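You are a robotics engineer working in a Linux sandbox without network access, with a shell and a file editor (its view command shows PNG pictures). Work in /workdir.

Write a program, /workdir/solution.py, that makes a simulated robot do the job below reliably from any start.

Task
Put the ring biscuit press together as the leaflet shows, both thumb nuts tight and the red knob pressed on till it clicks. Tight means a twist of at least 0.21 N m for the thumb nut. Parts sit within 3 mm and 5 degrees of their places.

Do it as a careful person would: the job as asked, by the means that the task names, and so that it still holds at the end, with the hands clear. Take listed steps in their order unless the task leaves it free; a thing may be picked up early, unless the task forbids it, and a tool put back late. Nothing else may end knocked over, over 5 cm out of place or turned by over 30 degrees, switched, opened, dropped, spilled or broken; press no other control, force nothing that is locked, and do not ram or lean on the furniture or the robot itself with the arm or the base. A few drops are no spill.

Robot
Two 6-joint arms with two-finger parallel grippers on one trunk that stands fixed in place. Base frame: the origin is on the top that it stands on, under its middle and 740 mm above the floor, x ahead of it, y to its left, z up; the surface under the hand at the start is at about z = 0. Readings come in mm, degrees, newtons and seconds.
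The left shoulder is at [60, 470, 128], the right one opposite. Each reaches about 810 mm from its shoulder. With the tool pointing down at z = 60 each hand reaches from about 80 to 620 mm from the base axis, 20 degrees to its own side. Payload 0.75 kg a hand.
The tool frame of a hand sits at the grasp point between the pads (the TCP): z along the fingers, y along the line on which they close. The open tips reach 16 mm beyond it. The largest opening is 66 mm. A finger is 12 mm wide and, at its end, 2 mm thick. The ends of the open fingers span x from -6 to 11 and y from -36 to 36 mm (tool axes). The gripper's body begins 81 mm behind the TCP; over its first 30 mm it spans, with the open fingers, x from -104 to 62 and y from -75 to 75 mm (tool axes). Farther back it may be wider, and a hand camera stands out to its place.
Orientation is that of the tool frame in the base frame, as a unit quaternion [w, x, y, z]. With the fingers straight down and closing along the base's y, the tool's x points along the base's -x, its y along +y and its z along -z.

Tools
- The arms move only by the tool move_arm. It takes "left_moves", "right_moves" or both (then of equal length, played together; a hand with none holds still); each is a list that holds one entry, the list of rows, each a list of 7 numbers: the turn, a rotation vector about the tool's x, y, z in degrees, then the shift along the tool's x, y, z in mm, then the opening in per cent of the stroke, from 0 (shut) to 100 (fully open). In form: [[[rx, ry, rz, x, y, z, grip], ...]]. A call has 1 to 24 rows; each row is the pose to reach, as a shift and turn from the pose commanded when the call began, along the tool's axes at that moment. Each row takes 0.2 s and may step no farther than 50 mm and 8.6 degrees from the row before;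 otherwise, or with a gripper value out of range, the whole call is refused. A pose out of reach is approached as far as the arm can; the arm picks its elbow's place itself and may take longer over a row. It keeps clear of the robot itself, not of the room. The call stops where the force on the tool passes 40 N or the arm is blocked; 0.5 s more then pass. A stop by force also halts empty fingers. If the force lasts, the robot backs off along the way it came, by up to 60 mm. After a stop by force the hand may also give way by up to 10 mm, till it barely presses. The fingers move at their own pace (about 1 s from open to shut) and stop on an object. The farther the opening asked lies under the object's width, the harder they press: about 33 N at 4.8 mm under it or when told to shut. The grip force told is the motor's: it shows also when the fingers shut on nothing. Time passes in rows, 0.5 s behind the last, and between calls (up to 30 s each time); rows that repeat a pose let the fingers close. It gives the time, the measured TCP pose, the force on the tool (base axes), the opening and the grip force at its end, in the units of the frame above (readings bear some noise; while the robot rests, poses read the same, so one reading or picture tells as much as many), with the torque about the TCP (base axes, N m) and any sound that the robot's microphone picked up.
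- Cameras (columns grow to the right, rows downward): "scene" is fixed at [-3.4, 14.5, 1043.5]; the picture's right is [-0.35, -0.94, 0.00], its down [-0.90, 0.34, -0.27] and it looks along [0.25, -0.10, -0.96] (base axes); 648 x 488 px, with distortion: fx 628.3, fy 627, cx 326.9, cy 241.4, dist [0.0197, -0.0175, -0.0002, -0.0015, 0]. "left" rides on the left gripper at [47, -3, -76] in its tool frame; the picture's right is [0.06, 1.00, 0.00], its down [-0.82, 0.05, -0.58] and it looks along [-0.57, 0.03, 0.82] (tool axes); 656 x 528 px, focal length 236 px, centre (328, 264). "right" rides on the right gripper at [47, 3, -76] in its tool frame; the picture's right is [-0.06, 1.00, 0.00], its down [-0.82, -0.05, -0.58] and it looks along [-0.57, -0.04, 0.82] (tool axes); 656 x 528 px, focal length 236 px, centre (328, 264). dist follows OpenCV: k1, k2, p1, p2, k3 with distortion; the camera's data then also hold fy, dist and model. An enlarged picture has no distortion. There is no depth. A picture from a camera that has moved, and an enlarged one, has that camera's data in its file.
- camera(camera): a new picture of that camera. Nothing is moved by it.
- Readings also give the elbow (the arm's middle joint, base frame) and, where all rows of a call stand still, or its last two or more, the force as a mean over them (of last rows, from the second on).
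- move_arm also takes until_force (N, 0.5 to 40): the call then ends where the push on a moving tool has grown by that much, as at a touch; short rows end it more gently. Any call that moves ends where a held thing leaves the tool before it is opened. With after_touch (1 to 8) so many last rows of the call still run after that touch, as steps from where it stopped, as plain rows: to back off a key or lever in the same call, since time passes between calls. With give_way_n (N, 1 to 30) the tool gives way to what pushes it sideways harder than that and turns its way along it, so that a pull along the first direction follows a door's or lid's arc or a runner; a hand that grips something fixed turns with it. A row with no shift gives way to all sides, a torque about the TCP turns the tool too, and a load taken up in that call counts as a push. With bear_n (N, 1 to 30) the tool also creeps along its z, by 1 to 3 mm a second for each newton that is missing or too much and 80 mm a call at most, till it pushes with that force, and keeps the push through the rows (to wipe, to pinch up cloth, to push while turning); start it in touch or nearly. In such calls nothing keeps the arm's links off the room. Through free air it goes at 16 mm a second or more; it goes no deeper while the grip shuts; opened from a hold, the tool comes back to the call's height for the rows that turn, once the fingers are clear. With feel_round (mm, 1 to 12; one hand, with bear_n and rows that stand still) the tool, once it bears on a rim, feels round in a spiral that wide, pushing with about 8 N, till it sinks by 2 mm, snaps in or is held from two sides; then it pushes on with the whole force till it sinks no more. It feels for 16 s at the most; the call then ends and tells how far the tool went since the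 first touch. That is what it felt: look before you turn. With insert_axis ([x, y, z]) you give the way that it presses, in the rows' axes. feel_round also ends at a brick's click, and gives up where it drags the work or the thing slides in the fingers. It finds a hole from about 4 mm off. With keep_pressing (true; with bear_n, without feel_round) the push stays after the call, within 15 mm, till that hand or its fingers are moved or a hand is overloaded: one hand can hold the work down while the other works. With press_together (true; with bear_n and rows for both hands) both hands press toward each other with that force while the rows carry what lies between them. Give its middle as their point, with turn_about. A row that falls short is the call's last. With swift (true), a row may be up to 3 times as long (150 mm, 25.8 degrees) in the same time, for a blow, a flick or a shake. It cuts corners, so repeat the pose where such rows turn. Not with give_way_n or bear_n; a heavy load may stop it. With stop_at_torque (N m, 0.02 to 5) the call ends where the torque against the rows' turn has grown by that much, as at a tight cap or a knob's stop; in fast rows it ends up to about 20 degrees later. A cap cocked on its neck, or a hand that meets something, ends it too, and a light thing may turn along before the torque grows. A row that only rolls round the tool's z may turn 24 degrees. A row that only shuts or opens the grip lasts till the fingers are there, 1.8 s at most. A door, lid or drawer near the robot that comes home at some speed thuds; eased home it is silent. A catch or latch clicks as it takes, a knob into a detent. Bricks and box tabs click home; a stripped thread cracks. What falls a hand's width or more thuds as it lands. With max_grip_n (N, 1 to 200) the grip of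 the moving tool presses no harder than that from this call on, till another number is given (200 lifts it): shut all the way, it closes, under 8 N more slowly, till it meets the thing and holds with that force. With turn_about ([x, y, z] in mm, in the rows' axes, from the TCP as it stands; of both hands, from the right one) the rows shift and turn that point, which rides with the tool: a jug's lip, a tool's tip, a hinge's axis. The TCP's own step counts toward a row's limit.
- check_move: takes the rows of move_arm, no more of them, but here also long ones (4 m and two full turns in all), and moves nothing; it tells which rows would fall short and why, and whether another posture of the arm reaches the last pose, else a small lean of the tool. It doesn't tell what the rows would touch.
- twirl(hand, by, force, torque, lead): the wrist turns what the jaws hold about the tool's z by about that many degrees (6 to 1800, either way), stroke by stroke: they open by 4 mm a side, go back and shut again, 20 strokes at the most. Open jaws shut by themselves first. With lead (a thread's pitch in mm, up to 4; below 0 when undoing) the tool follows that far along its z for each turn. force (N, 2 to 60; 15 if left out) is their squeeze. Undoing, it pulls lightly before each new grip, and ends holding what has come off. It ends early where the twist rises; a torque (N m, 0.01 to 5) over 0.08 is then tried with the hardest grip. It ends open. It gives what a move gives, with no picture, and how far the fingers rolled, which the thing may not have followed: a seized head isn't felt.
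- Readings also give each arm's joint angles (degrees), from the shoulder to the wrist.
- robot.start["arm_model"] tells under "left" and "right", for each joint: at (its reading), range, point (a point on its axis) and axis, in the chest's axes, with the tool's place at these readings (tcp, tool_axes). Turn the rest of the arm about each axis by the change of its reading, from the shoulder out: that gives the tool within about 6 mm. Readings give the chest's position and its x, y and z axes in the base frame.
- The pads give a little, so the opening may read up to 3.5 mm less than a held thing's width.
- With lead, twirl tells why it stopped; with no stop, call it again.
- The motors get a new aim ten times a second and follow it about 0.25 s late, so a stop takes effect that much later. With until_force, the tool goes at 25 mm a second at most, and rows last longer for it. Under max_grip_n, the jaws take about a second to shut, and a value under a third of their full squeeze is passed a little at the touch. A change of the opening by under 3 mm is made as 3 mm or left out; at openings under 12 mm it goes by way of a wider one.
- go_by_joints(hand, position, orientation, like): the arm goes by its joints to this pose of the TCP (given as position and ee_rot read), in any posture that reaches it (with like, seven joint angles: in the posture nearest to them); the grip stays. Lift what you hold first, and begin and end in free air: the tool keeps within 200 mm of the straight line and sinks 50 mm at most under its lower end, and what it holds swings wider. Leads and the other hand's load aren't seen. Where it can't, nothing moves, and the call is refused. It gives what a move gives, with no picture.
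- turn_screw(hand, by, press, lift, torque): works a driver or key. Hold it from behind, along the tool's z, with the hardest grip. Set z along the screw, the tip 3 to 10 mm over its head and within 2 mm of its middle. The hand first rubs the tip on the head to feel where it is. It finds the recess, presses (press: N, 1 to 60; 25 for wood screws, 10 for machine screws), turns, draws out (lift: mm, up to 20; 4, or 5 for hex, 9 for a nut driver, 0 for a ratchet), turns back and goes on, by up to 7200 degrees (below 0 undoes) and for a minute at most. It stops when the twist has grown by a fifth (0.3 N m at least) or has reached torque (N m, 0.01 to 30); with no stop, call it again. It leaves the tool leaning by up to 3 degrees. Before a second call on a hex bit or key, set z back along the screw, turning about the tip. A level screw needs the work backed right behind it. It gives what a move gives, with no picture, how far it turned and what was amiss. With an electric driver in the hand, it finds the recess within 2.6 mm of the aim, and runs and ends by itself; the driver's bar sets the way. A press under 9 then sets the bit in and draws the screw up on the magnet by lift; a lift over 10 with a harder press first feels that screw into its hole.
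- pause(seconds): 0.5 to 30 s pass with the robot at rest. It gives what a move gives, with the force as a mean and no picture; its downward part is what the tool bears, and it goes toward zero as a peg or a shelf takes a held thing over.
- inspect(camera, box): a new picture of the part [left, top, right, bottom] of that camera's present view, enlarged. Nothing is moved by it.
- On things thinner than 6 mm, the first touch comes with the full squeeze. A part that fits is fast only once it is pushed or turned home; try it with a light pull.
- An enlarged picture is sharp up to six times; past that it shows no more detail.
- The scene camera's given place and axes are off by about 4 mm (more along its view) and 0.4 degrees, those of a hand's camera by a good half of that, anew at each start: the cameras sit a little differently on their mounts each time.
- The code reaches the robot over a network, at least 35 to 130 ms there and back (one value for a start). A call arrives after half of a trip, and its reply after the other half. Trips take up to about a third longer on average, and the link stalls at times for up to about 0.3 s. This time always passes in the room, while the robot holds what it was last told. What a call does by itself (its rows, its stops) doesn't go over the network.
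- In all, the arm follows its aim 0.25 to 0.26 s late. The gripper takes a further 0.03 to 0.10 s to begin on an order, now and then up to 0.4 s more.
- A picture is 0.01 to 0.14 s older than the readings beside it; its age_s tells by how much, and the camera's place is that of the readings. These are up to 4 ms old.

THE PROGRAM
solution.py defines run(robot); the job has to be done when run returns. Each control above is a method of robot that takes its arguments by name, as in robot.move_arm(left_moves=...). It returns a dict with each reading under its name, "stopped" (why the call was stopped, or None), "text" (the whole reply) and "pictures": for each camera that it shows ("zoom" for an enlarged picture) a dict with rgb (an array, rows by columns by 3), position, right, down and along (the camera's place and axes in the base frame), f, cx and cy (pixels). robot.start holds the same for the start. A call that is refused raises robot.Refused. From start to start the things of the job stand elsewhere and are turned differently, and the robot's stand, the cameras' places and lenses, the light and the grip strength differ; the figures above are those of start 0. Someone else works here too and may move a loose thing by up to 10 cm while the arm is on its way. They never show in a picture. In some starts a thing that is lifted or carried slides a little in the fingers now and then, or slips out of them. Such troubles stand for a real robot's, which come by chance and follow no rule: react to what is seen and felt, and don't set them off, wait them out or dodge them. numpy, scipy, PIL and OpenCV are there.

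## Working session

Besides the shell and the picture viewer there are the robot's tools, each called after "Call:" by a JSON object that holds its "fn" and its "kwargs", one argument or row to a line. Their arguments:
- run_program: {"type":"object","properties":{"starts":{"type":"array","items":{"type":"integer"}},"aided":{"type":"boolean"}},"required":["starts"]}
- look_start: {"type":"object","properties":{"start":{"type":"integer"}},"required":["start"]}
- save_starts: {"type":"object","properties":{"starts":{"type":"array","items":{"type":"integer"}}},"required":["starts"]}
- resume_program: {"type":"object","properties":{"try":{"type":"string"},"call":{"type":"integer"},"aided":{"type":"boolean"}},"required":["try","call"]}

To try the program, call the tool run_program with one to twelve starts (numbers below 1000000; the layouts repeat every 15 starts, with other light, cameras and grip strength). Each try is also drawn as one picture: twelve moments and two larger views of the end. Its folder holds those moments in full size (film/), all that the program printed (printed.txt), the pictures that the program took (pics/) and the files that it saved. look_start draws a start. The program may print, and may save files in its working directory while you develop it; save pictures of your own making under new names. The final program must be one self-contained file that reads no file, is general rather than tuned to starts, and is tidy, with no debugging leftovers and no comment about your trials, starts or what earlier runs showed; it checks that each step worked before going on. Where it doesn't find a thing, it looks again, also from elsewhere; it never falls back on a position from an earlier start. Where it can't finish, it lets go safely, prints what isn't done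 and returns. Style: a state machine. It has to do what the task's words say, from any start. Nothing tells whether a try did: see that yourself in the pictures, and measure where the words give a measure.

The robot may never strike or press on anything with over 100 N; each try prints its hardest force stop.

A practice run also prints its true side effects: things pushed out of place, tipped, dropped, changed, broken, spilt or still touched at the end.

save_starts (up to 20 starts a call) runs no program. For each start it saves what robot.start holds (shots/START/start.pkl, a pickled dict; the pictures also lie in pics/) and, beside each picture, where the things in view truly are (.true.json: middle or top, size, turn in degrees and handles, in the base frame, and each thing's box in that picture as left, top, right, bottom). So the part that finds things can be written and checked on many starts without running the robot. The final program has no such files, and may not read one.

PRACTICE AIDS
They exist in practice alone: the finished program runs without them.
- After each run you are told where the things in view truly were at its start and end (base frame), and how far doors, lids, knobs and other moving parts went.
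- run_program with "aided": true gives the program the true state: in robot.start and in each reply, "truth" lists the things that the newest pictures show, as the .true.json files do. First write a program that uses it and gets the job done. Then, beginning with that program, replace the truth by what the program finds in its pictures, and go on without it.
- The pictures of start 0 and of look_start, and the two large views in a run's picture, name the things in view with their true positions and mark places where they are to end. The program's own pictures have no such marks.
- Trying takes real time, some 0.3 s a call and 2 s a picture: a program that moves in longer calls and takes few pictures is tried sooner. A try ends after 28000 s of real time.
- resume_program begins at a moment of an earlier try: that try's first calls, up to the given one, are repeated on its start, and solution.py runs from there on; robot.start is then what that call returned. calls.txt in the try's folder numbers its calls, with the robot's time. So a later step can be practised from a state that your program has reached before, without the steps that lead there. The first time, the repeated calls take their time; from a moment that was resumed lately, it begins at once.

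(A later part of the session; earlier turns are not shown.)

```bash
    def receiver(self):
        return self.world.placed.get((RECEIVERS.get(self.step[0]), 0))

    def align(self):
        """See from both hands how the part sits in the fingers and where its way in lies."""
        arm, world, receiver = self.arm, self.world, self.receiver()
        views = self.press_views(np.vstack([corners(arm.load), self.target.p + Z * self.gates[0]]), [arm.load])
        self.see_load(views)
        if receiver:
            others = [body for body in world.bodies if body is not receiver] + [arm.load]
            found = refine(views, [receiver], others, within((0.7, 0.7, 0.3), 0.4), receiver.middle)
            receiver.pose = found.motion @ receiver.pose
        if angle(arm.load.pose.axis, Z) > 12:
            if self.attempts > 2 or len(self.gates) < len(KINDS[self.step[0]].gates):
                raise Trouble('it has turned in the fingers')
            self.attempts += 1
            return self.carry
        if not KINDS[self.step[0]].plate:
            self.target = Pose(swing(arm.load.pose.axis, Z) @ arm.load.pose.R, self.target.p)
        return self.insert

    def pass_gate(self, gate, offset):
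        """Line the part up just over a hole or a post and lower it with a light push; stir it if it catches."""
        arm, plate = self.arm, KINDS[self.step[0]].plate
        points = [(-POST_X, 0, 0), (POST_X, 0, 0)] if plate else [(0, 0, 0)]
        for above in (6, 4.5, 3.5, 3, 2.5):
            arm.line(self.tool_for(gate + above, offset))
            if norm(flat(arm.load.pose(points) - self.target(points) - offset)).max() < 1.1 - above / 8:
                break
        below = max(gate - 7, -3)
        pushing = self.tool_for(below, offset)
        stopped = arm.line(pushing, pace=4, free=False)
        for width in (1.3, 2.6)[:1 + self.attempts]:
            if stopped or self.height() < max(below, 0) + 3:
                break
            phases = np.arange(22) * 45.0
            sizes = width * np.sin(np.linspace(0.3, np.pi, 22)) ** 0.5
            turns = about(Z, plate * np.degrees(sizes / POST_X) * 0.6 * level(phases * 0.6)[:, 1])
            stopped = arm.follow(pushing.turned(turns, self.target.p).shifted(level(phases) * sizes[:, None]), free=False)
        if not arm.holding:
            raise Trouble('it has left the fingers')
        return self.height() < max(below, 0) + 3

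    def insert(self):
        arm, receiver, kind = self.arm, self.receiver(), KINDS[self.step[0]]
        self.rig.sounds = ''
        while self.gates:
            first = receiver and len(self.gates) == len(kind.gates)
            offset = flat(receiver.pose(Z * receiver.shape.high[2]) - self.target.p) if first else 0 * Z
            if not self.pass_gate(self.gates[0], offset):
                self.attempts += 1
                if self.attempts > 4:
                    raise Trouble('it does not go in')
                arm.line(self.tool_for(self.gates[0] + 5, offset))
                return self.align
            self.gates.pop(0)
        if self.height() > self.fall + 1:
            arm.line(self.tool_for(self.fall - 2), pace=8, free=False)
        self.let_go(Z * (POST_TOP + 25 - arm.pose.p[2]) if kind.plate else -45 * arm.pose.axis)
        return self.verify

    def verify(self):
        """See whether the part has come to its seat; if not, it counts as loose and is taken again."""
        world, name = self.world, self.step[0]
        part = Body(name, self.target)
        views = self.press_views(corners(part), [part])
        fit = locate(views, [part], world.bodies, within(1.5, 1.5))
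        if fit.score < 0.6:
            rise = 4 + self.fall / 2
            higher = locate(views, [part.at(part.pose.shifted(Z * rise))], world.bodies, within((4, 4, rise), 5))
            if higher.score > fit.score + 0.1:
                fit, fit.motion = higher, higher.motion @ Pose(p=Z * rise)
        if fit.score < 0.3:
            raise Trouble('it is not seen in its place')
        errors = np.abs(change_of(fit.motion, part.middle)) - 1.5 * np.sqrt(np.diag(fit.doubt))
        part.pose = fit.motion @ part.pose
        if np.any(errors[:5] > (2.6, 2.6, 3, 3.2, 3.2)):
            world.loose.append(part)
        else:
            world.placed[self.step] = part
        return self.choose

    # ------------------------------------------------------------ states: the nuts and the knob

    def reach_nut(self):
        """Bring a hand round the nut, at the beginning of its swing."""
        nut = self.world.placed[self.step]
        point = seat_goal(self.world, self.step).poses.p[0] + 12.5 * Z
        self.turning = turning = plan_turning(self.world, self.rig.arms, nut, point)
        self.arm = arm = turning.arm
        above = turning.tools(0, -40)
        self.make_room(arm, [turning.tools(np.linspace(0, turning.arc, 6)), above], point)
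        arm.opening, self.twists = turning.GAPE, []
        self.go(arm, above)
        self.anchor(arm, self.rig.snap(arm))
        arm.line(turning.tools(0, self.nut_drop()))
        return self.spin

    def nut_drop(self, turn=0):
        return np.minimum((self.turned[self.step] + turn) / 360 * PITCH, NUT_TRAVEL)

    def twist(self):
        """The twist that the nut takes from the hand, the wrist's friction included."""
        return self.arm.torque @ self.arm.pose.axis / self.arm.pose.axis[2]

    def swing_hand(self, start, end, opening):
        """Open or shut the fingers, then swing the hand quickly about the nut."""
        arm = self.arm
        turns = np.linspace(start, end, int(abs(end - start) / 24) + 2)[1:]
        tools = self.turning.tools(turns, self.nut_drop(turns * (end > start)))
        stopped = arm.send(Pose.join([arm.sent, arm.commands(arm.model.joints(tools))[0]]), opening, swift=True)
        if stopped or (opening == 0 and not arm.spans('nut')):
            raise Trouble('the hand lost its hold on it: %s' % stopped)

    def spin(self):
        """Run the nut down its thread by one quick stroke."""
        self.arm.settle(self.turning.tools(0, self.nut_drop()), within=2.5, tries=2)
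        arc = min(self.turning.arc, FREE_TURN - self.turned[self.step])
        if arc < 30:
            return self.tighten
        self.swing_hand(0, arc, 0)
        self.turned[self.step] = FREE_TURN if self.twist() > 0.22 else self.turned[self.step] + arc
        self.swing_hand(arc, 0, self.turning.GAPE)
        return self.spin

    def tighten(self):
        """Turn the nut on in small steps, till its twist has twice been read as tight."""
        arm, turn = self.arm, 0.0
        arm.grip(0)
        while sum(twist > TIGHT for twist in self.twists) < 2 and sum(twist > 0.16 for twist in self.twists) < 10:
            stride = 8 if max(self.twists[-3:], default=0) > 0.13 else 22
            if turn + stride > self.turning.arc:
                self.turned[self.step] += turn
                self.swing_hand(turn, 0, self.turning.GAPE)
                if self.turned[self.step] > FREE_TURN + 1500:
                    raise Trouble('it does not come tight')
                return self.spin
            turn += stride
            stopped = arm.follow(self.turning.tools(turn - stride * np.array([2, 1, 0]) / 3, NUT_TRAVEL), free=False)
            if stopped or not arm.spans('nut'):
                raise Trouble('the hand lost its hold on it: %s' % stopped)
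            self.twists.append(self.twist())
        arm.grip(self.turning.GAPE)
        arm.line(arm.pose.shifted(45 * Z))
        return self.check_nut

    def check_nut(self):
        """The nut has to be down on the bridge, and to have taken enough twist."""
        nut, seat = self.world.placed.pop(self.step), seat_goal(self.world, self.step).poses[0]
        nut.pose = seat.shifted(-NUT_TRAVEL * Z)
        fit = locate(self.press_views(corners(nut), [nut]), [nut], self.world.bodies, within((0.7, 0.7, 3), 1))
        self.world.placed[self.step] = nut
        gap = change_of(fit.motion, nut.middle)[2]
        if max(self.twists) < TIGHT - 0.03 or (fit.score > 0.5 and gap > 3):
            self.turned[self.step] = FREE_TURN - max(gap - 1.5, 0) / PITCH * 360
            raise Trouble('it is not tight')
        print('A nut is tight: the twist was read as %.2f N m.' % max(self.twists))
        return self.tick_off

    def press_knob(self):
        """Push on the knob with the shut fingertips, ever harder, till it is heard to snap on."""
        knob = self.world.placed[self.step]
        if 'snap' not in self.rig.sounds:
            self.arm, touch = arm, touch = plan_push(self.world, self.rig.arms, knob, knob.pose(Z * knob.shape.high[2]))
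            self.make_room(arm, [touch])
            arm.opening = 0
            self.go(arm, touch.shifted(25 * Z))
            self.anchor(arm, self.rig.snap(arm))
            arm.settle(touch.shifted(7 * Z), within=2, tries=2)
            for depth in np.arange(2, 45, 4.0):
                stopped = arm.follow(touch.shifted(np.outer([2 - depth, -depth], Z)), free=False, hold=2)
                if stopped or 'snap' in self.rig.sounds or arm.force[2] > 33:
                    break
            arm.line(touch.shifted(35 * Z), free=False)
        if 'snap' not in self.rig.sounds:
            raise Trouble('it did not click')
        return self.tick_off

    # ------------------------------------------------------------ states: trouble and the end

    def recover(self):
        """Put down what is still held, or else draw back and look afresh."""
        arm = self.arm
        if arm and arm.holding:
            if self.world.on_stand(arm.load):
                self.lift()
            return self.set_aside
        if arm and (arm.held or arm.opening == 0):
            arm.grip(gape(arm.held.kind, 8) if arm.held else Turning.GAPE)
            arm.held = None
        for arm in self.rig.arms:
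            arm.opening = OPEN if arm.pose.p[2] > 260 else arm.opening
        return self.survey

    def finish(self):
        """Let go of anything that is held, take the hands clear and tell what is left undone."""
        with suppress(*FAULTS):
            if self.arm and self.arm.holding:
                state = self.recover
                while state != self.choose:
                    state = state()
        with suppress(*FAULTS):
            self.park_both()
        undone = [name for name, _ in LEAFLET_ORDER[len(self.done):]]
        print('Not done: %s.' % ', '.join(undone) if undone else 'The press is put together.')


E
python - <<'E'
import sys; sys.path.insert(0,'/workdir')
from sub import *
sub('src/a_geom.py',"from functools import cached_property, lru_cache\n","from collections import Counter\nfrom contextlib import suppress\nfrom functools import cached_property, lru_cache, partial\n")
E
cat src/z_run.py
```

```text
def run(robot):
    Job(robot).run()
```

```bash
cd /workdir && cat build.sh && wc -l src/*.py exp/*.py
```

```text
#!/bin/bash
# ./build.sh            -> final solution.py ; ./build.sh dev [extra files] -> with logging
cd /workdir
if [ "$1" = dev ]; then shift; cat src/[a-x]_*.py src/y_dev.py "$@" exp/trace.py > solution.py
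else cat src/[a-x]_*.py src/z_run.py > solution.py; fi
python -m py_compile solution.py
   134 src/a_geom.py
   211 src/b_shapes.py
    62 src/c_parts.py
   247 src/d_fit.py
   207 src/d_search.py
    79 src/e_kin.py
    74 src/f_model.py
   131 src/g_arm.py
   405 src/h_plan.py
   111 src/i_rig.py
   576 src/x_job.py
    98 src/y_dev.py
     2 src/z_run.py
    18 exp/aided.py
    52 exp/base.py
    36 exp/col.py
    27 exp/collect.py
    29 exp/det.py
    30 exp/dims.py
    26 exp/e1.py
    31 exp/e2.py
    30 exp/e3.py
    24 exp/e3b.py
    14 exp/e4.py
    22 exp/e5.py
    18 exp/kp.py
     6 exp/kp2.py
    50 exp/mock.py
    48 exp/off.py
    60 exp/off_old.py
     4 exp/short.py
    12 exp/sv.py
    16 exp/t1.py
    84 exp/t2.py
    31 exp/t3.py
    13 exp/trace.py
  3018 total
```

```bash
cd /workdir && cat src/x_job.py
```

```text
# ---------------------------------------------------------------- the job

STOCK = [('leaflet', 1), ('board', 2), ('knob', 1), ('cup', 1), ('yoke', 1), ('bridge', 1), ('dish', 1), ('plunger', 1),
         ('sleeve', 2), ('die', 1), ('nut', 2), ('barrel', 1)]
STATIONS = [(300, 250), (470, 280), (140, 170), (280, 480), (400, 40)]
RECEIVERS = {'cup': 'yoke', 'die': 'cup', 'barrel': 'cup', 'plunger': 'barrel', 'bridge': 'plunger', 'knob': 'plunger'}
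SEEN = 0.42
FREE_TURN = NUT_TRAVEL / PITCH * 360 + 60
TIGHT = 0.21 + 0.07
FAULTS = (Trouble, ValueError, IndexError, np.linalg.LinAlgError, cv2.error)


def box(xs, ys, zs=(0, 60)):
    return np.array([(x, y, z) for x in xs for y in ys for z in zs], float)


class Job:
    """The state machine. Each state is a method that returns the next one."""

    def __init__(self, robot):
        self.rig, self.world = Rig(robot), World()
        self.done, self.troubles, self.shunned, self.stations = [], Counter(), [], []
        self.step, self.picks, self.turned = LEAFLET_ORDER[0], Counter(), Counter()
        self.arm = self.grip = self.target = self.turning = None
        self.fall, self.gates, self.attempts, self.twists = 0.0, [], 0, []

    def run(self):
        state = self.rise
        while state:
            try:
                state = state()
            except FAULTS as trouble:
                print('Trouble at the %s: %s' % (self.step[0], trouble))
                self.troubles[self.step] += 1
                state = self.recover if self.troubles[self.step] <= 6 else self.finish

    # ------------------------------------------------------------ moving and looking

    def go(self, arm, pose, skip=()):
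        stopped = arm.travel(route(self.world, arm, pose, skip))
        if stopped or (arm.held and not arm.holding):
            raise Trouble('the %s arm: %s' % (arm.side, stopped or 'what it held is gone'))

    def park(self, arm):
        side = np.sign(arm.shoulder[1])
        pose = Pose(tool_rotation(-80 * side, 20), (290, 420 * side, 300))
        if max(arm.pose.gap(pose)) > 25:
            self.go(arm, pose)

    def park_both(self):
        """Park the higher hand first; a hand that finds no way out is first drawn back and up a little."""
        for arm in sorted(self.rig.arms, key=lambda arm: -arm.pose.p[2]):
            try:
                self.park(arm)
            except Trouble:
                arm.line(arm.pose.shifted(30 * Z - 30 * arm.pose.axis))
        for arm in self.rig.arms:
            self.park(arm)

    def make_room(self, worker, poses, point=None):
        """Bring the idle hand out of the working hand's way, and if it can to where it sees a point from the side."""
        arm, busy = self.rig.other(worker), space_of(worker, Pose.join([worker.pose, *poses]))
        ahead = unit(flat(poses[-1].axis) + 0.3 * flat(-poses[-1].R[:, 0]))
        clear = self.world.slack(arm, Pose.join([arm.pose]), OPEN, balls=busy)[0] > 2

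        def cost_of(sights):
            return 4 * (unit(flat(sights)) @ ahead) ** 2 + ((angle(sights, -Z) - 65) / 20) ** 2

        if point is not None:
            camera = self.rig.camera(arm)
            across, down, depth = camera.local(point)
            if clear and cost_of(point - camera.p) < 1.5 and -0.9 < down / depth < -0.2 and abs(across / depth) < 0.6 \
                    and 0 < depth < 400:
                return
            with suppress(Trouble):
                return self.go(arm, plan_look(self.world, arm, point, 270, cost_of, busy))
        if not clear:
            self.park(arm)

    def anchor(self, arm, view, others=(), marks=()):
        """Learn from the press in a picture where the hand's camera truly was; tells whether it could."""
        press = self.world.press
        doubt = arm.model.expected(arm.q, press[0].middle)
        for leeway in (0, within((12, 12, 1), (0.3, 0.3, 4))):
            fit = locate([view], [*press, *marks], [*others, *self.world.loose], doubt + leeway)
            if fit.score > SEEN and fit.count > 60:
                arm.model.learn(arm.q, fit)
                view.camera, view.screens = self.rig.camera(arm), self.rig.screens(arm)
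                return True
        return False

    def press_views(self, point, others=()):
        """Pictures of the press round a point from both hands, as far as they see it."""
        posts = self.world.stand.pose([(-POST_X, 0, 190), (POST_X, 0, 190), (0, 0, 30)])
        arms = (self.arm, self.rig.other(self.arm))
        views = [self.rig.snap(arms[0]), self.rig.snap(arms[1], np.vstack([posts, point]), 20)]
        views = [view for arm, view in zip(arms, views) if self.anchor(arm, view, others)]
        if not views:
            raise Trouble('the stand is not seen')
        return views

    # ------------------------------------------------------------ states: finding the things

    def rise(self):
        for arm in self.rig.arms:
            arm.line(arm.pose.shifted(Z * max(300 - arm.pose.p[2], 0)), pace=25)
        return self.survey

    def survey(self):
        """Look over the table from the scene's camera and from both hands, parked at its sides."""
        rig, world = self.rig, self.world
        self.park_both()
        scene = rig.snap(None, box((20, 620), (-540, 520)), grain=0.75)
        hands = [rig.snap(arm, box((60, 560), np.sign(arm.shoulder[1]) * np.array([-60, 440])), grain=0.85)
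                 for arm in rig.arms]
        if not self.find_stand([scene]) and not world.stand and not self.find_stand(hands):
            self.stations = self.stations or list(STATIONS)
            x, y = self.stations.pop(0)
            for arm in rig.arms:
                self.go(arm, Pose(tool_rotation(0, 10), (x, np.sign(arm.shoulder[1]) * np.clip(y, 200, 420), 340)))
            if not self.find_stand([rig.snap(None, box((20, 620), (-540, 520)), grain=0.75)]):
                raise Trouble('the stand is not found')
            return self.survey
        for arm, view in zip(rig.arms, hands):
            if not self.anchor(arm, view):
                self.look_at(arm, world.stand.middle)
        self.take_stock([scene, *hands])
        self.stations = [(arm, point) for point in STATIONS for arm in rig.arms]
        return self.search

    def find_stand(self, views):
        """Find the stand, and let what is on it follow if it has been moved."""
        world = self.world
        if world.stand:
            fit = locate(views, world.press, world.loose, within((15, 15, 2), (0.3, 0.3, 5)))
            found = world.stand.moved(fit.motion) if fit.score > SEEN else None
        if not world.stand or not found:
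            best = find(views, 'stand', World())
            if not best or best.quality < 0.3:
                return False
            found = best.body
        eye, yaw = views[0].camera.p, heading(found.pose.R[:, 0])
        middle = found.pose(Z * 19)
        pose = Pose(about(Z, yaw), flat(eye + (middle - eye) * (eye[2] - 19) / (eye[2] - middle[2])))
        world.stand = world.stand or Body('stand', pose)
        if world.stand.pose.R[:, 0] @ pose.R[:, 0] < 0:
            pose = pose @ Pose(about(Z, 180))
        if max(world.stand.pose.gap(pose)) > 3:
            motion = pose @ world.stand.pose.inv()
            for body in world.press:
                body.pose = motion @ body.pose
        return True

    def look_at(self, arm, point):
        """Look down on a place from well above it."""
        pose = plan_look(self.world, arm, point, 360, lambda sights: ((angle(sights, -Z) - 25) / 20) ** 2,
                         space_of(self.rig.other(arm)))
        self.go(arm, pose)
        view = self.rig.snap(arm, point[None], 220, grain=0.85)
        self.anchor(arm, view)
        return view

    def missing(self, kind):
        return dict(STOCK)[kind] - sum(body.kind == kind for body in self.world.bodies)

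    def take_stock(self, views):
        """Forget the things that the pictures do not bear out, and search them for those that are missing."""
        world = self.world
        for kind, _ in STOCK:
            store = world.loose if kind in KINDS else world.others
            for body in [body for body in store if body.kind == kind]:
                store.remove(body)
                found = weigh(views, body, world, within((5, 5, 3), 3 if kind in KINDS else (0.4, 0.4, 2)))
                if found.gain > -0.5:
                    store.append(found.body if found.quality > 0.55 else body)
        for kind, _ in STOCK:
            for _ in range(self.missing(kind)):
                found = find(views, kind, world)
                if not found or found.gain < 0.6:
                    break
                (world.loose if kind in KINDS else world.others).append(found.body)

    def search(self):
        """As long as a thing is missing, look from one more place."""
        if not any(self.missing(kind) for kind, _ in STOCK) or not self.stations:
            return self.choose
        arm, (x, y) = self.stations.pop(0)
        with suppress(Trouble):
            self.park(self.rig.other(arm))
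            view = self.look_at(arm, np.array([x, y * np.sign(arm.shoulder[1]), 20]))
            self.take_stock([view, self.rig.snap(None, box((20, 620), (-540, 520)), grain=0.75)])
        return self.search

    # ------------------------------------------------------------ states: taking a part

    def choose(self):
        """Take up the leaflet's next step: plan to bring its part, or first to put down what hinders that."""
        world, arms = self.world, self.rig.arms
        if len(self.done) == len(LEAFLET_ORDER):
            return self.finish
        self.step = LEAFLET_ORDER[len(self.done)]
        name, goal = self.step[0], seat_goal(world, self.step)
        if self.step in world.placed:
            return {'nut': self.reach_nut, 'knob': self.press_knob}.get(name, self.tick_off)
        parts = sorted((body for body in world.loose if body.kind == name), key=lambda body: norm(body.middle - goal.poses.p[0]))
        self.picks[self.step] += 1
        if not parts or self.picks[self.step] > 14:
            raise Trouble('it is not found, or not to be had')
        near = sorted((body for body in world.loose if body.kind != name), key=lambda body: body.distance(parts[0].middle))
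        plans = [partial(plan_aside, part=body) for body in near if world.on_stand(body)]
        plans += [partial(plan_grip, part=part, goal=goal) for part in parts]
        plans += [partial(plan_aside, part=part, goal=goal) for part in parts]
        plans += [partial(plan_aside, part=body) for body in near[:2] if body.distance(parts[0].middle) < 110]
        self.grip = next(filter(None, (plan(world, arms, shunned=self.shunned) for plan in plans)), None)
        if not self.grip:
            world.loose.remove(parts[0])
            raise Trouble('no way to take it')
        self.arm = self.grip.arm
        return self.reach

    def tick_off(self):
        self.done.append(self.step)
        self.shunned = []
        return self.choose

    def reach(self):
        """Bring the open hand before the part."""
        arm, grip = self.arm, self.grip
        put, before = grip.target @ grip.in_hand.inv(), grip.pick.shifted(-APPROACH * grip.pick.axis)
        entry = put.shifted(Z * grip.goal.heights[-1])
        self.make_room(arm, [before, put, entry], (entry @ grip.in_hand).p if grip.goal.seat else None)
        arm.opening = gape(grip.part.kind, 16)
        self.shunned.append(grip.pick)
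        self.go(arm, before)
        self.shunned.pop()
        return self.inspect_part

    def inspect_part(self):
        """See the part from close by, since it may lie otherwise than it seemed, or have been moved."""
        arm, grip, world, part = self.arm, self.grip, self.world, self.grip.part
        whole, close = self.rig.snap(arm), self.rig.snap(arm, corners(part), 15)
        world.loose.remove(part)
        found = weigh([close], part, world, within((8, 8, 4), 5))
        if found.quality < 0.75:
            other = find([whole], part.kind, world, part.middle, 140)
            if other and not alike(other.body, found.body):
                other = weigh([self.rig.snap(arm, corners(other.body), 15)], other.body, world, within((3, 3, 4), 5))
                found = max(found, other, key=lambda each: each.gain - 1e3 * (each.quality < 0.35))
        if found.quality < 0.35:
            world.ghosts.append(part)
            raise Trouble('the %s is not where it seemed to be' % part.kind)
        old, part.pose = part.at(part.pose), found.body.pose
        world.loose.append(part)
        tilt = angle(old.pose.axis, part.pose.axis)
        if KINDS[part.kind].plate:
            motion = part.pose @ old.pose.inv()
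        else:
            motion = Pose(swing(old.pose.axis, part.pose.axis)).turned(np.eye(3), old.middle)
            motion = motion.shifted(part.middle - motion(old.middle))
        grip.pick = motion @ grip.pick
        sunk = max(sketch_of(part.kind).rested(Pose.join([part.pose]), world)[0].p[0, 2] - part.pose.p[2], 0)
        if tilt > 12 or old.pose.gap(motion @ old.pose)[1] > 12 or norm(part.middle - old.middle) > 22 \
                or not np.isfinite(pick_crowding(world, arm, part, grip.pick.shifted(Z * (sunk + 1)))):
            part.pose = part.pose.shifted(Z * sunk)
            return self.choose
        return self.grasp

    def grasp(self):
        arm, grip, world, part = self.arm, self.grip, self.world, self.grip.part
        self.shunned.append(grip.pick)
        arm.settle(grip.pick.shifted(-25 * grip.pick.axis), tries=1)
        arm.line(grip.pick.shifted(-3 * grip.pick.axis), pace=9)
        arm.line(grip.pick)
        arm.grip(0)
        if not arm.spans(part.kind):
            arm.grip(gape(part.kind, 16))
            arm.line(grip.pick.shifted(-APPROACH * grip.pick.axis))
            raise Trouble('the fingers did not close on the %s' % part.kind)
        planned = arm.pose.inv() @ grip.pick
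        arm.held = part.at((planned @ grip.in_hand).shifted(-Y * planned(PAD)[1]))
        world.loose.remove(part)
        if part.kind == 'sleeve' and abs(part.pose.axis[2]) > 0.99 and 48 < part.middle[2] < 56:
            world.others.append(Body('peg', Pose(p=flat(part.middle) + 6 * Z)))
        return self.lift

    def lift(self):
        """Lift the part straight up, off the posts if it is on them; under an arm's foot, draw it out first."""
        arm, load = self.arm, self.arm.load
        kind, balls = KINDS[load.kind], filling(load)
        height = APPROACH
        if self.world.on_stand(load) and load.pose.p[2] > kind.seat - 5:
            height = max(height, kind.seat + kind.gates[0] + HOVER - load.pose.p[2])
        for foot in FIXTURES[-2:]:
            overlap = 12 - np.min(foot.distance(flat(balls[:, :3]) + 50 * Z) - balls[:, 3])
            if overlap > 0:
                arm.line(arm.pose.shifted(6 * Z))
                arm.line(arm.pose.shifted(3 * Z + overlap * unit(flat(load.middle - foot.middle))))
        if arm.line(arm.pose.shifted(Z * height)) or not arm.holding:
            raise Trouble('the %s did not come up' % load.kind)
        return self.check_hold

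    def check_hold(self):
        """See how the part sits in the fingers before it is carried."""
        arm = self.arm
        self.see_load([self.rig.snap(arm, corners(arm.load), 15)])
        return self.carry

    def see_load(self, views):
        arm, load = self.arm, self.arm.load
        fits = []
        for doubt in (within(2.5, 5), within(6, 14)):
            fits.append(locate(views, [load], self.world.bodies, doubt, arm.pose(PAD)))
            if fits[0].score > 0.55:
                break
        fit = max(fits, key=lambda each: each.score)
        if fit.score < 0.36:
            raise Trouble('the %s is not seen in the hand' % load.kind)
        arm.held = load.moved(arm.pose.inv() @ fit.motion)

    # ------------------------------------------------------------ states: putting it in place

    def tool_for(self, height, offset=0 * Z):
        """The tool's pose that holds the part at a height over its target."""
        return self.target.shifted(Z * height + offset) @ self.arm.held.pose.inv()

    def height(self):
        return self.arm.load.pose.p[2] - self.target.p[2]

    def carry(self):
        arm, goal, hold = self.arm, self.grip.goal, self.arm.held.pose.inv()
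        put = plan_put(self.world, arm, arm.load, goal, hold)
        if not put:
            return self.set_aside
        self.target = put[0]
        self.fall = put_crowding(self.world, arm, arm.load, goal, self.target, hold)[1]
        self.make_room(arm, [self.tool_for(0), self.tool_for(goal.heights[-1])])
        self.go(arm, self.tool_for(goal.heights[-1] + 3))
        if not goal.seat:
            return self.put_down
        self.gates, self.attempts = list(KINDS[arm.held.kind].gates), 0
        return self.align

    def set_aside(self):
        """Find a place on the table for the part as it is held; failing that, take it back to where it was."""
        arm, grip = self.arm, self.grip
        for goal in table_goals(self.world, arm.load):
            if plan_put(self.world, arm, arm.load, goal, arm.held.pose.inv()):
                grip.goal = goal
                return self.carry
        self.target = sketch_of(arm.held.kind).rested(Pose.join([grip.pick @ arm.held.pose]), self.world)[0][0]
        self.go(arm, self.tool_for(APPROACH))
        return self.put_down

    def put_down(self):
        arm = self.arm
        with suppress(Trouble):
            self.see_load([self.rig.snap(arm, corners(arm.load), 15)])
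        arm.line(self.tool_for(7))
        arm.line(self.tool_for(-2.5), pace=4, free=False)
        self.world.loose.append(arm.load.at(Pose(arm.load.pose.R, flat(arm.load.pose.p) + Z * self.target.p[2])))
        self.let_go(-45 * arm.pose.axis)
        return self.choose

    def let_go(self, away):
        arm, name = self.arm, self.arm.held.kind
        arm.held = None
        arm.grip(gape(name, 8))
        arm.line(arm.pose.shifted(away), pace=15)

    def receiver(self):
        return self.world.placed.get((RECEIVERS.get(self.step[0]), 0))

    def align(self):
        """See from both hands how the part sits in the fingers and where its way in lies."""
        arm, world, receiver = self.arm, self.world, self.receiver()
        views = self.press_views(np.vstack([corners(arm.load), self.target.p + Z * self.gates[0]]), [arm.load])
        self.see_load(views)
        if receiver:
            others = [body for body in world.bodies if body is not receiver] + [arm.load]
            found = refine(views, [receiver], others, within((0.7, 0.7, 0.3), 0.4), receiver.middle)
            receiver.pose = found.motion @ receiver.pose
        if angle(arm.load.pose.axis, Z) > 12:
            if self.attempts > 2 or len(self.gates) < len(KINDS[self.step[0]].gates):
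                raise Trouble('it has turned in the fingers')
            self.attempts += 1
            return self.carry
        if not KINDS[self.step[0]].plate:
            self.target = Pose(swing(arm.load.pose.axis, Z) @ arm.load.pose.R, self.target.p)
        return self.insert

    def pass_gate(self, gate, offset):
        """Line the part up just over a hole or a post and lower it with a light push; stir it if it catches."""
        arm, plate = self.arm, KINDS[self.step[0]].plate
        points = [(-POST_X, 0, 0), (POST_X, 0, 0)] if plate else [(0, 0, 0)]
        for above in (6, 4.5, 3.5, 3, 2.5):
            arm.line(self.tool_for(gate + above, offset))
            if norm(flat(arm.load.pose(points) - self.target(points) - offset)).max() < 1.1 - above / 8:
                break
        below = max(gate - 7, -3)
        pushing = self.tool_for(below, offset)
        stopped = arm.line(pushing, pace=4, free=False)
        for width in (1.3, 2.6)[:1 + self.attempts]:
            if stopped or self.height() < max(below, 0) + 3:
                break
            phases = np.arange(22) * 45.0
            sizes = width * np.sin(np.linspace(0.3, np.pi, 22)) ** 0.5
            turns = about(Z, plate * np.degrees(sizes / POST_X) * 0.6 * level(phases * 0.6)[:, 1])
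            stopped = arm.follow(pushing.turned(turns, self.target.p).shifted(level(phases) * sizes[:, None]), free=False)
        if not arm.holding:
            raise Trouble('it has left the fingers')
        return self.height() < max(below, 0) + 3

    def insert(self):
        arm, receiver, kind = self.arm, self.receiver(), KINDS[self.step[0]]
        self.rig.sounds = ''
        while self.gates:
            first = receiver and len(self.gates) == len(kind.gates)
            offset = flat(receiver.pose(Z * receiver.shape.high[2]) - self.target.p) if first else 0 * Z
            if not self.pass_gate(self.gates[0], offset):
                self.attempts += 1
                if self.attempts > 4:
                    raise Trouble('it does not go in')
                arm.line(self.tool_for(self.gates[0] + 5, offset))
                return self.align
            self.gates.pop(0)
        if self.height() > self.fall + 1:
            arm.line(self.tool_for(self.fall - 2), pace=8, free=False)
        self.let_go(Z * (POST_TOP + 25 - arm.pose.p[2]) if kind.plate else -45 * arm.pose.axis)
        return self.verify

    def verify(self):
        """See whether the part has come to its seat; if not, it counts as loose and is taken again."""
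        world, name = self.world, self.step[0]
        part = Body(name, self.target)
        views = self.press_views(corners(part), [part])
        fit = locate(views, [part], world.bodies, within(1.5, 1.5))
        if fit.score < 0.6:
            rise = 4 + self.fall / 2
            higher = locate(views, [part.at(part.pose.shifted(Z * rise))], world.bodies, within((4, 4, rise), 5))
            if higher.score > fit.score + 0.1:
                fit, fit.motion = higher, higher.motion @ Pose(p=Z * rise)
        if fit.score < 0.3:
            raise Trouble('it is not seen in its place')
        errors = np.abs(change_of(fit.motion, part.middle)) - 1.5 * np.sqrt(np.diag(fit.doubt))
        part.pose = fit.motion @ part.pose
        if np.any(errors[:5] > (2.6, 2.6, 3, 3.2, 3.2)):
            world.loose.append(part)
        else:
            world.placed[self.step] = part
        return self.choose

    # ------------------------------------------------------------ states: the nuts and the knob

    def reach_nut(self):
        """Bring a hand round the nut, at the beginning of its swing."""
        nut = self.world.placed[self.step]
        point = seat_goal(self.world, self.step).poses.p[0] + 12.5 * Z
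        self.turning = turning = plan_turning(self.world, self.rig.arms, nut, point)
        self.arm = arm = turning.arm
        above = turning.tools(0, -40)
        self.make_room(arm, [turning.tools(np.linspace(0, turning.arc, 6)), above], point)
        arm.opening, self.twists = turning.GAPE, []
        self.go(arm, above)
        self.anchor(arm, self.rig.snap(arm))
        arm.line(turning.tools(0, self.nut_drop()))
        return self.spin

    def nut_drop(self, turn=0):
        return np.minimum((self.turned[self.step] + turn) / 360 * PITCH, NUT_TRAVEL)

    def twist(self):
        """The twist that the nut takes from the hand, the wrist's friction included."""
        return self.arm.torque @ self.arm.pose.axis / self.arm.pose.axis[2]

    def swing_hand(self, start, end, opening):
        """Open or shut the fingers, then swing the hand quickly about the nut."""
        arm = self.arm
        turns = np.linspace(start, end, int(abs(end - start) / 24) + 2)[1:]
        tools = self.turning.tools(turns, self.nut_drop(turns * (end > start)))
        stopped = arm.send(Pose.join([arm.sent, arm.commands(arm.model.joints(tools))[0]]), opening, swift=True)
        if stopped or (opening == 0 and not arm.spans('nut')):
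            raise Trouble('the hand lost its hold on it: %s' % stopped)

    def spin(self):
        """Run the nut down its thread by one quick stroke."""
        self.arm.settle(self.turning.tools(0, self.nut_drop()), within=2.5, tries=2)
        arc = min(self.turning.arc, FREE_TURN - self.turned[self.step])
        if arc < 30:
            return self.tighten
        self.swing_hand(0, arc, 0)
        self.turned[self.step] = FREE_TURN if self.twist() > 0.22 else self.turned[self.step] + arc
        self.swing_hand(arc, 0, self.turning.GAPE)
        return self.spin

    def tighten(self):
        """Turn the nut on in small steps, till its twist has twice been read as tight."""
        arm, turn = self.arm, 0.0
        arm.grip(0)
        while sum(twist > TIGHT for twist in self.twists) < 2 and sum(twist > 0.16 for twist in self.twists) < 10:
            stride = 8 if max(self.twists[-3:], default=0) > 0.13 else 22
            if turn + stride > self.turning.arc:
                self.turned[self.step] += turn
                self.swing_hand(turn, 0, self.turning.GAPE)
                if self.turned[self.step] > FREE_TURN + 1500:
                    raise Trouble('it does not come tight')
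                return self.spin
            turn += stride
            stopped = arm.follow(self.turning.tools(turn - stride * np.array([2, 1, 0]) / 3, NUT_TRAVEL), free=False)
            if stopped or not arm.spans('nut'):
                raise Trouble('the hand lost its hold on it: %s' % stopped)
            self.twists.append(self.twist())
        arm.grip(self.turning.GAPE)
        arm.line(arm.pose.shifted(45 * Z))
        return self.check_nut

    def check_nut(self):
        """The nut has to be down on the bridge, and to have taken enough twist."""
        nut, seat = self.world.placed.pop(self.step), seat_goal(self.world, self.step).poses[0]
        nut.pose = seat.shifted(-NUT_TRAVEL * Z)
        fit = locate(self.press_views(corners(nut), [nut]), [nut], self.world.bodies, within((0.7, 0.7, 3), 1))
        self.world.placed[self.step] = nut
        gap = change_of(fit.motion, nut.middle)[2]
        if max(self.twists) < TIGHT - 0.03 or (fit.score > 0.5 and gap > 3):
            self.turned[self.step] = FREE_TURN - max(gap - 1.5, 0) / PITCH * 360
            raise Trouble('it is not tight')
        print('A nut is tight: the twist was read as %.2f N m.' % max(self.twists))
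        return self.tick_off

    def press_knob(self):
        """Push on the knob with the shut fingertips, ever harder, till it is heard to snap on."""
        knob = self.world.placed[self.step]
        if 'snap' not in self.rig.sounds:
            self.arm, touch = arm, touch = plan_push(self.world, self.rig.arms, knob, knob.pose(Z * knob.shape.high[2]))
            self.make_room(arm, [touch])
            arm.opening = 0
            self.go(arm, touch.shifted(25 * Z))
            self.anchor(arm, self.rig.snap(arm))
            arm.settle(touch.shifted(7 * Z), within=2, tries=2)
            for depth in np.arange(2, 45, 4.0):
                stopped = arm.follow(touch.shifted(np.outer([2 - depth, -depth], Z)), free=False, hold=2)
                if stopped or 'snap' in self.rig.sounds or arm.force[2] > 33:
                    break
            arm.line(touch.shifted(35 * Z), free=False)
        if 'snap' not in self.rig.sounds:
            raise Trouble('it did not click')
        return self.tick_off

    # ------------------------------------------------------------ states: trouble and the end

    def recover(self):
        """Put down what is still held, or else draw back and look afresh."""
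        arm = self.arm
        if arm and arm.holding:
            if self.world.on_stand(arm.load):
                self.lift()
            return self.set_aside
        if arm and (arm.held or arm.opening == 0):
            arm.grip(gape(arm.held.kind, 8) if arm.held else Turning.GAPE)
            arm.held = None
        for arm in self.rig.arms:
            arm.opening = OPEN if arm.pose.p[2] > 260 else arm.opening
        return self.survey

    def finish(self):
        """Let go of anything that is held, take the hands clear and tell what is left undone."""
        with suppress(*FAULTS):
            if self.arm and self.arm.holding:
                state = self.recover
                while state != self.choose:
                    state = state()
        with suppress(*FAULTS):
            self.park_both()
        undone = [name for name, _ in LEAFLET_ORDER[len(self.done):]]
        print('Not done: %s.' % ', '.join(undone) if undone else 'The press is put together.')
```

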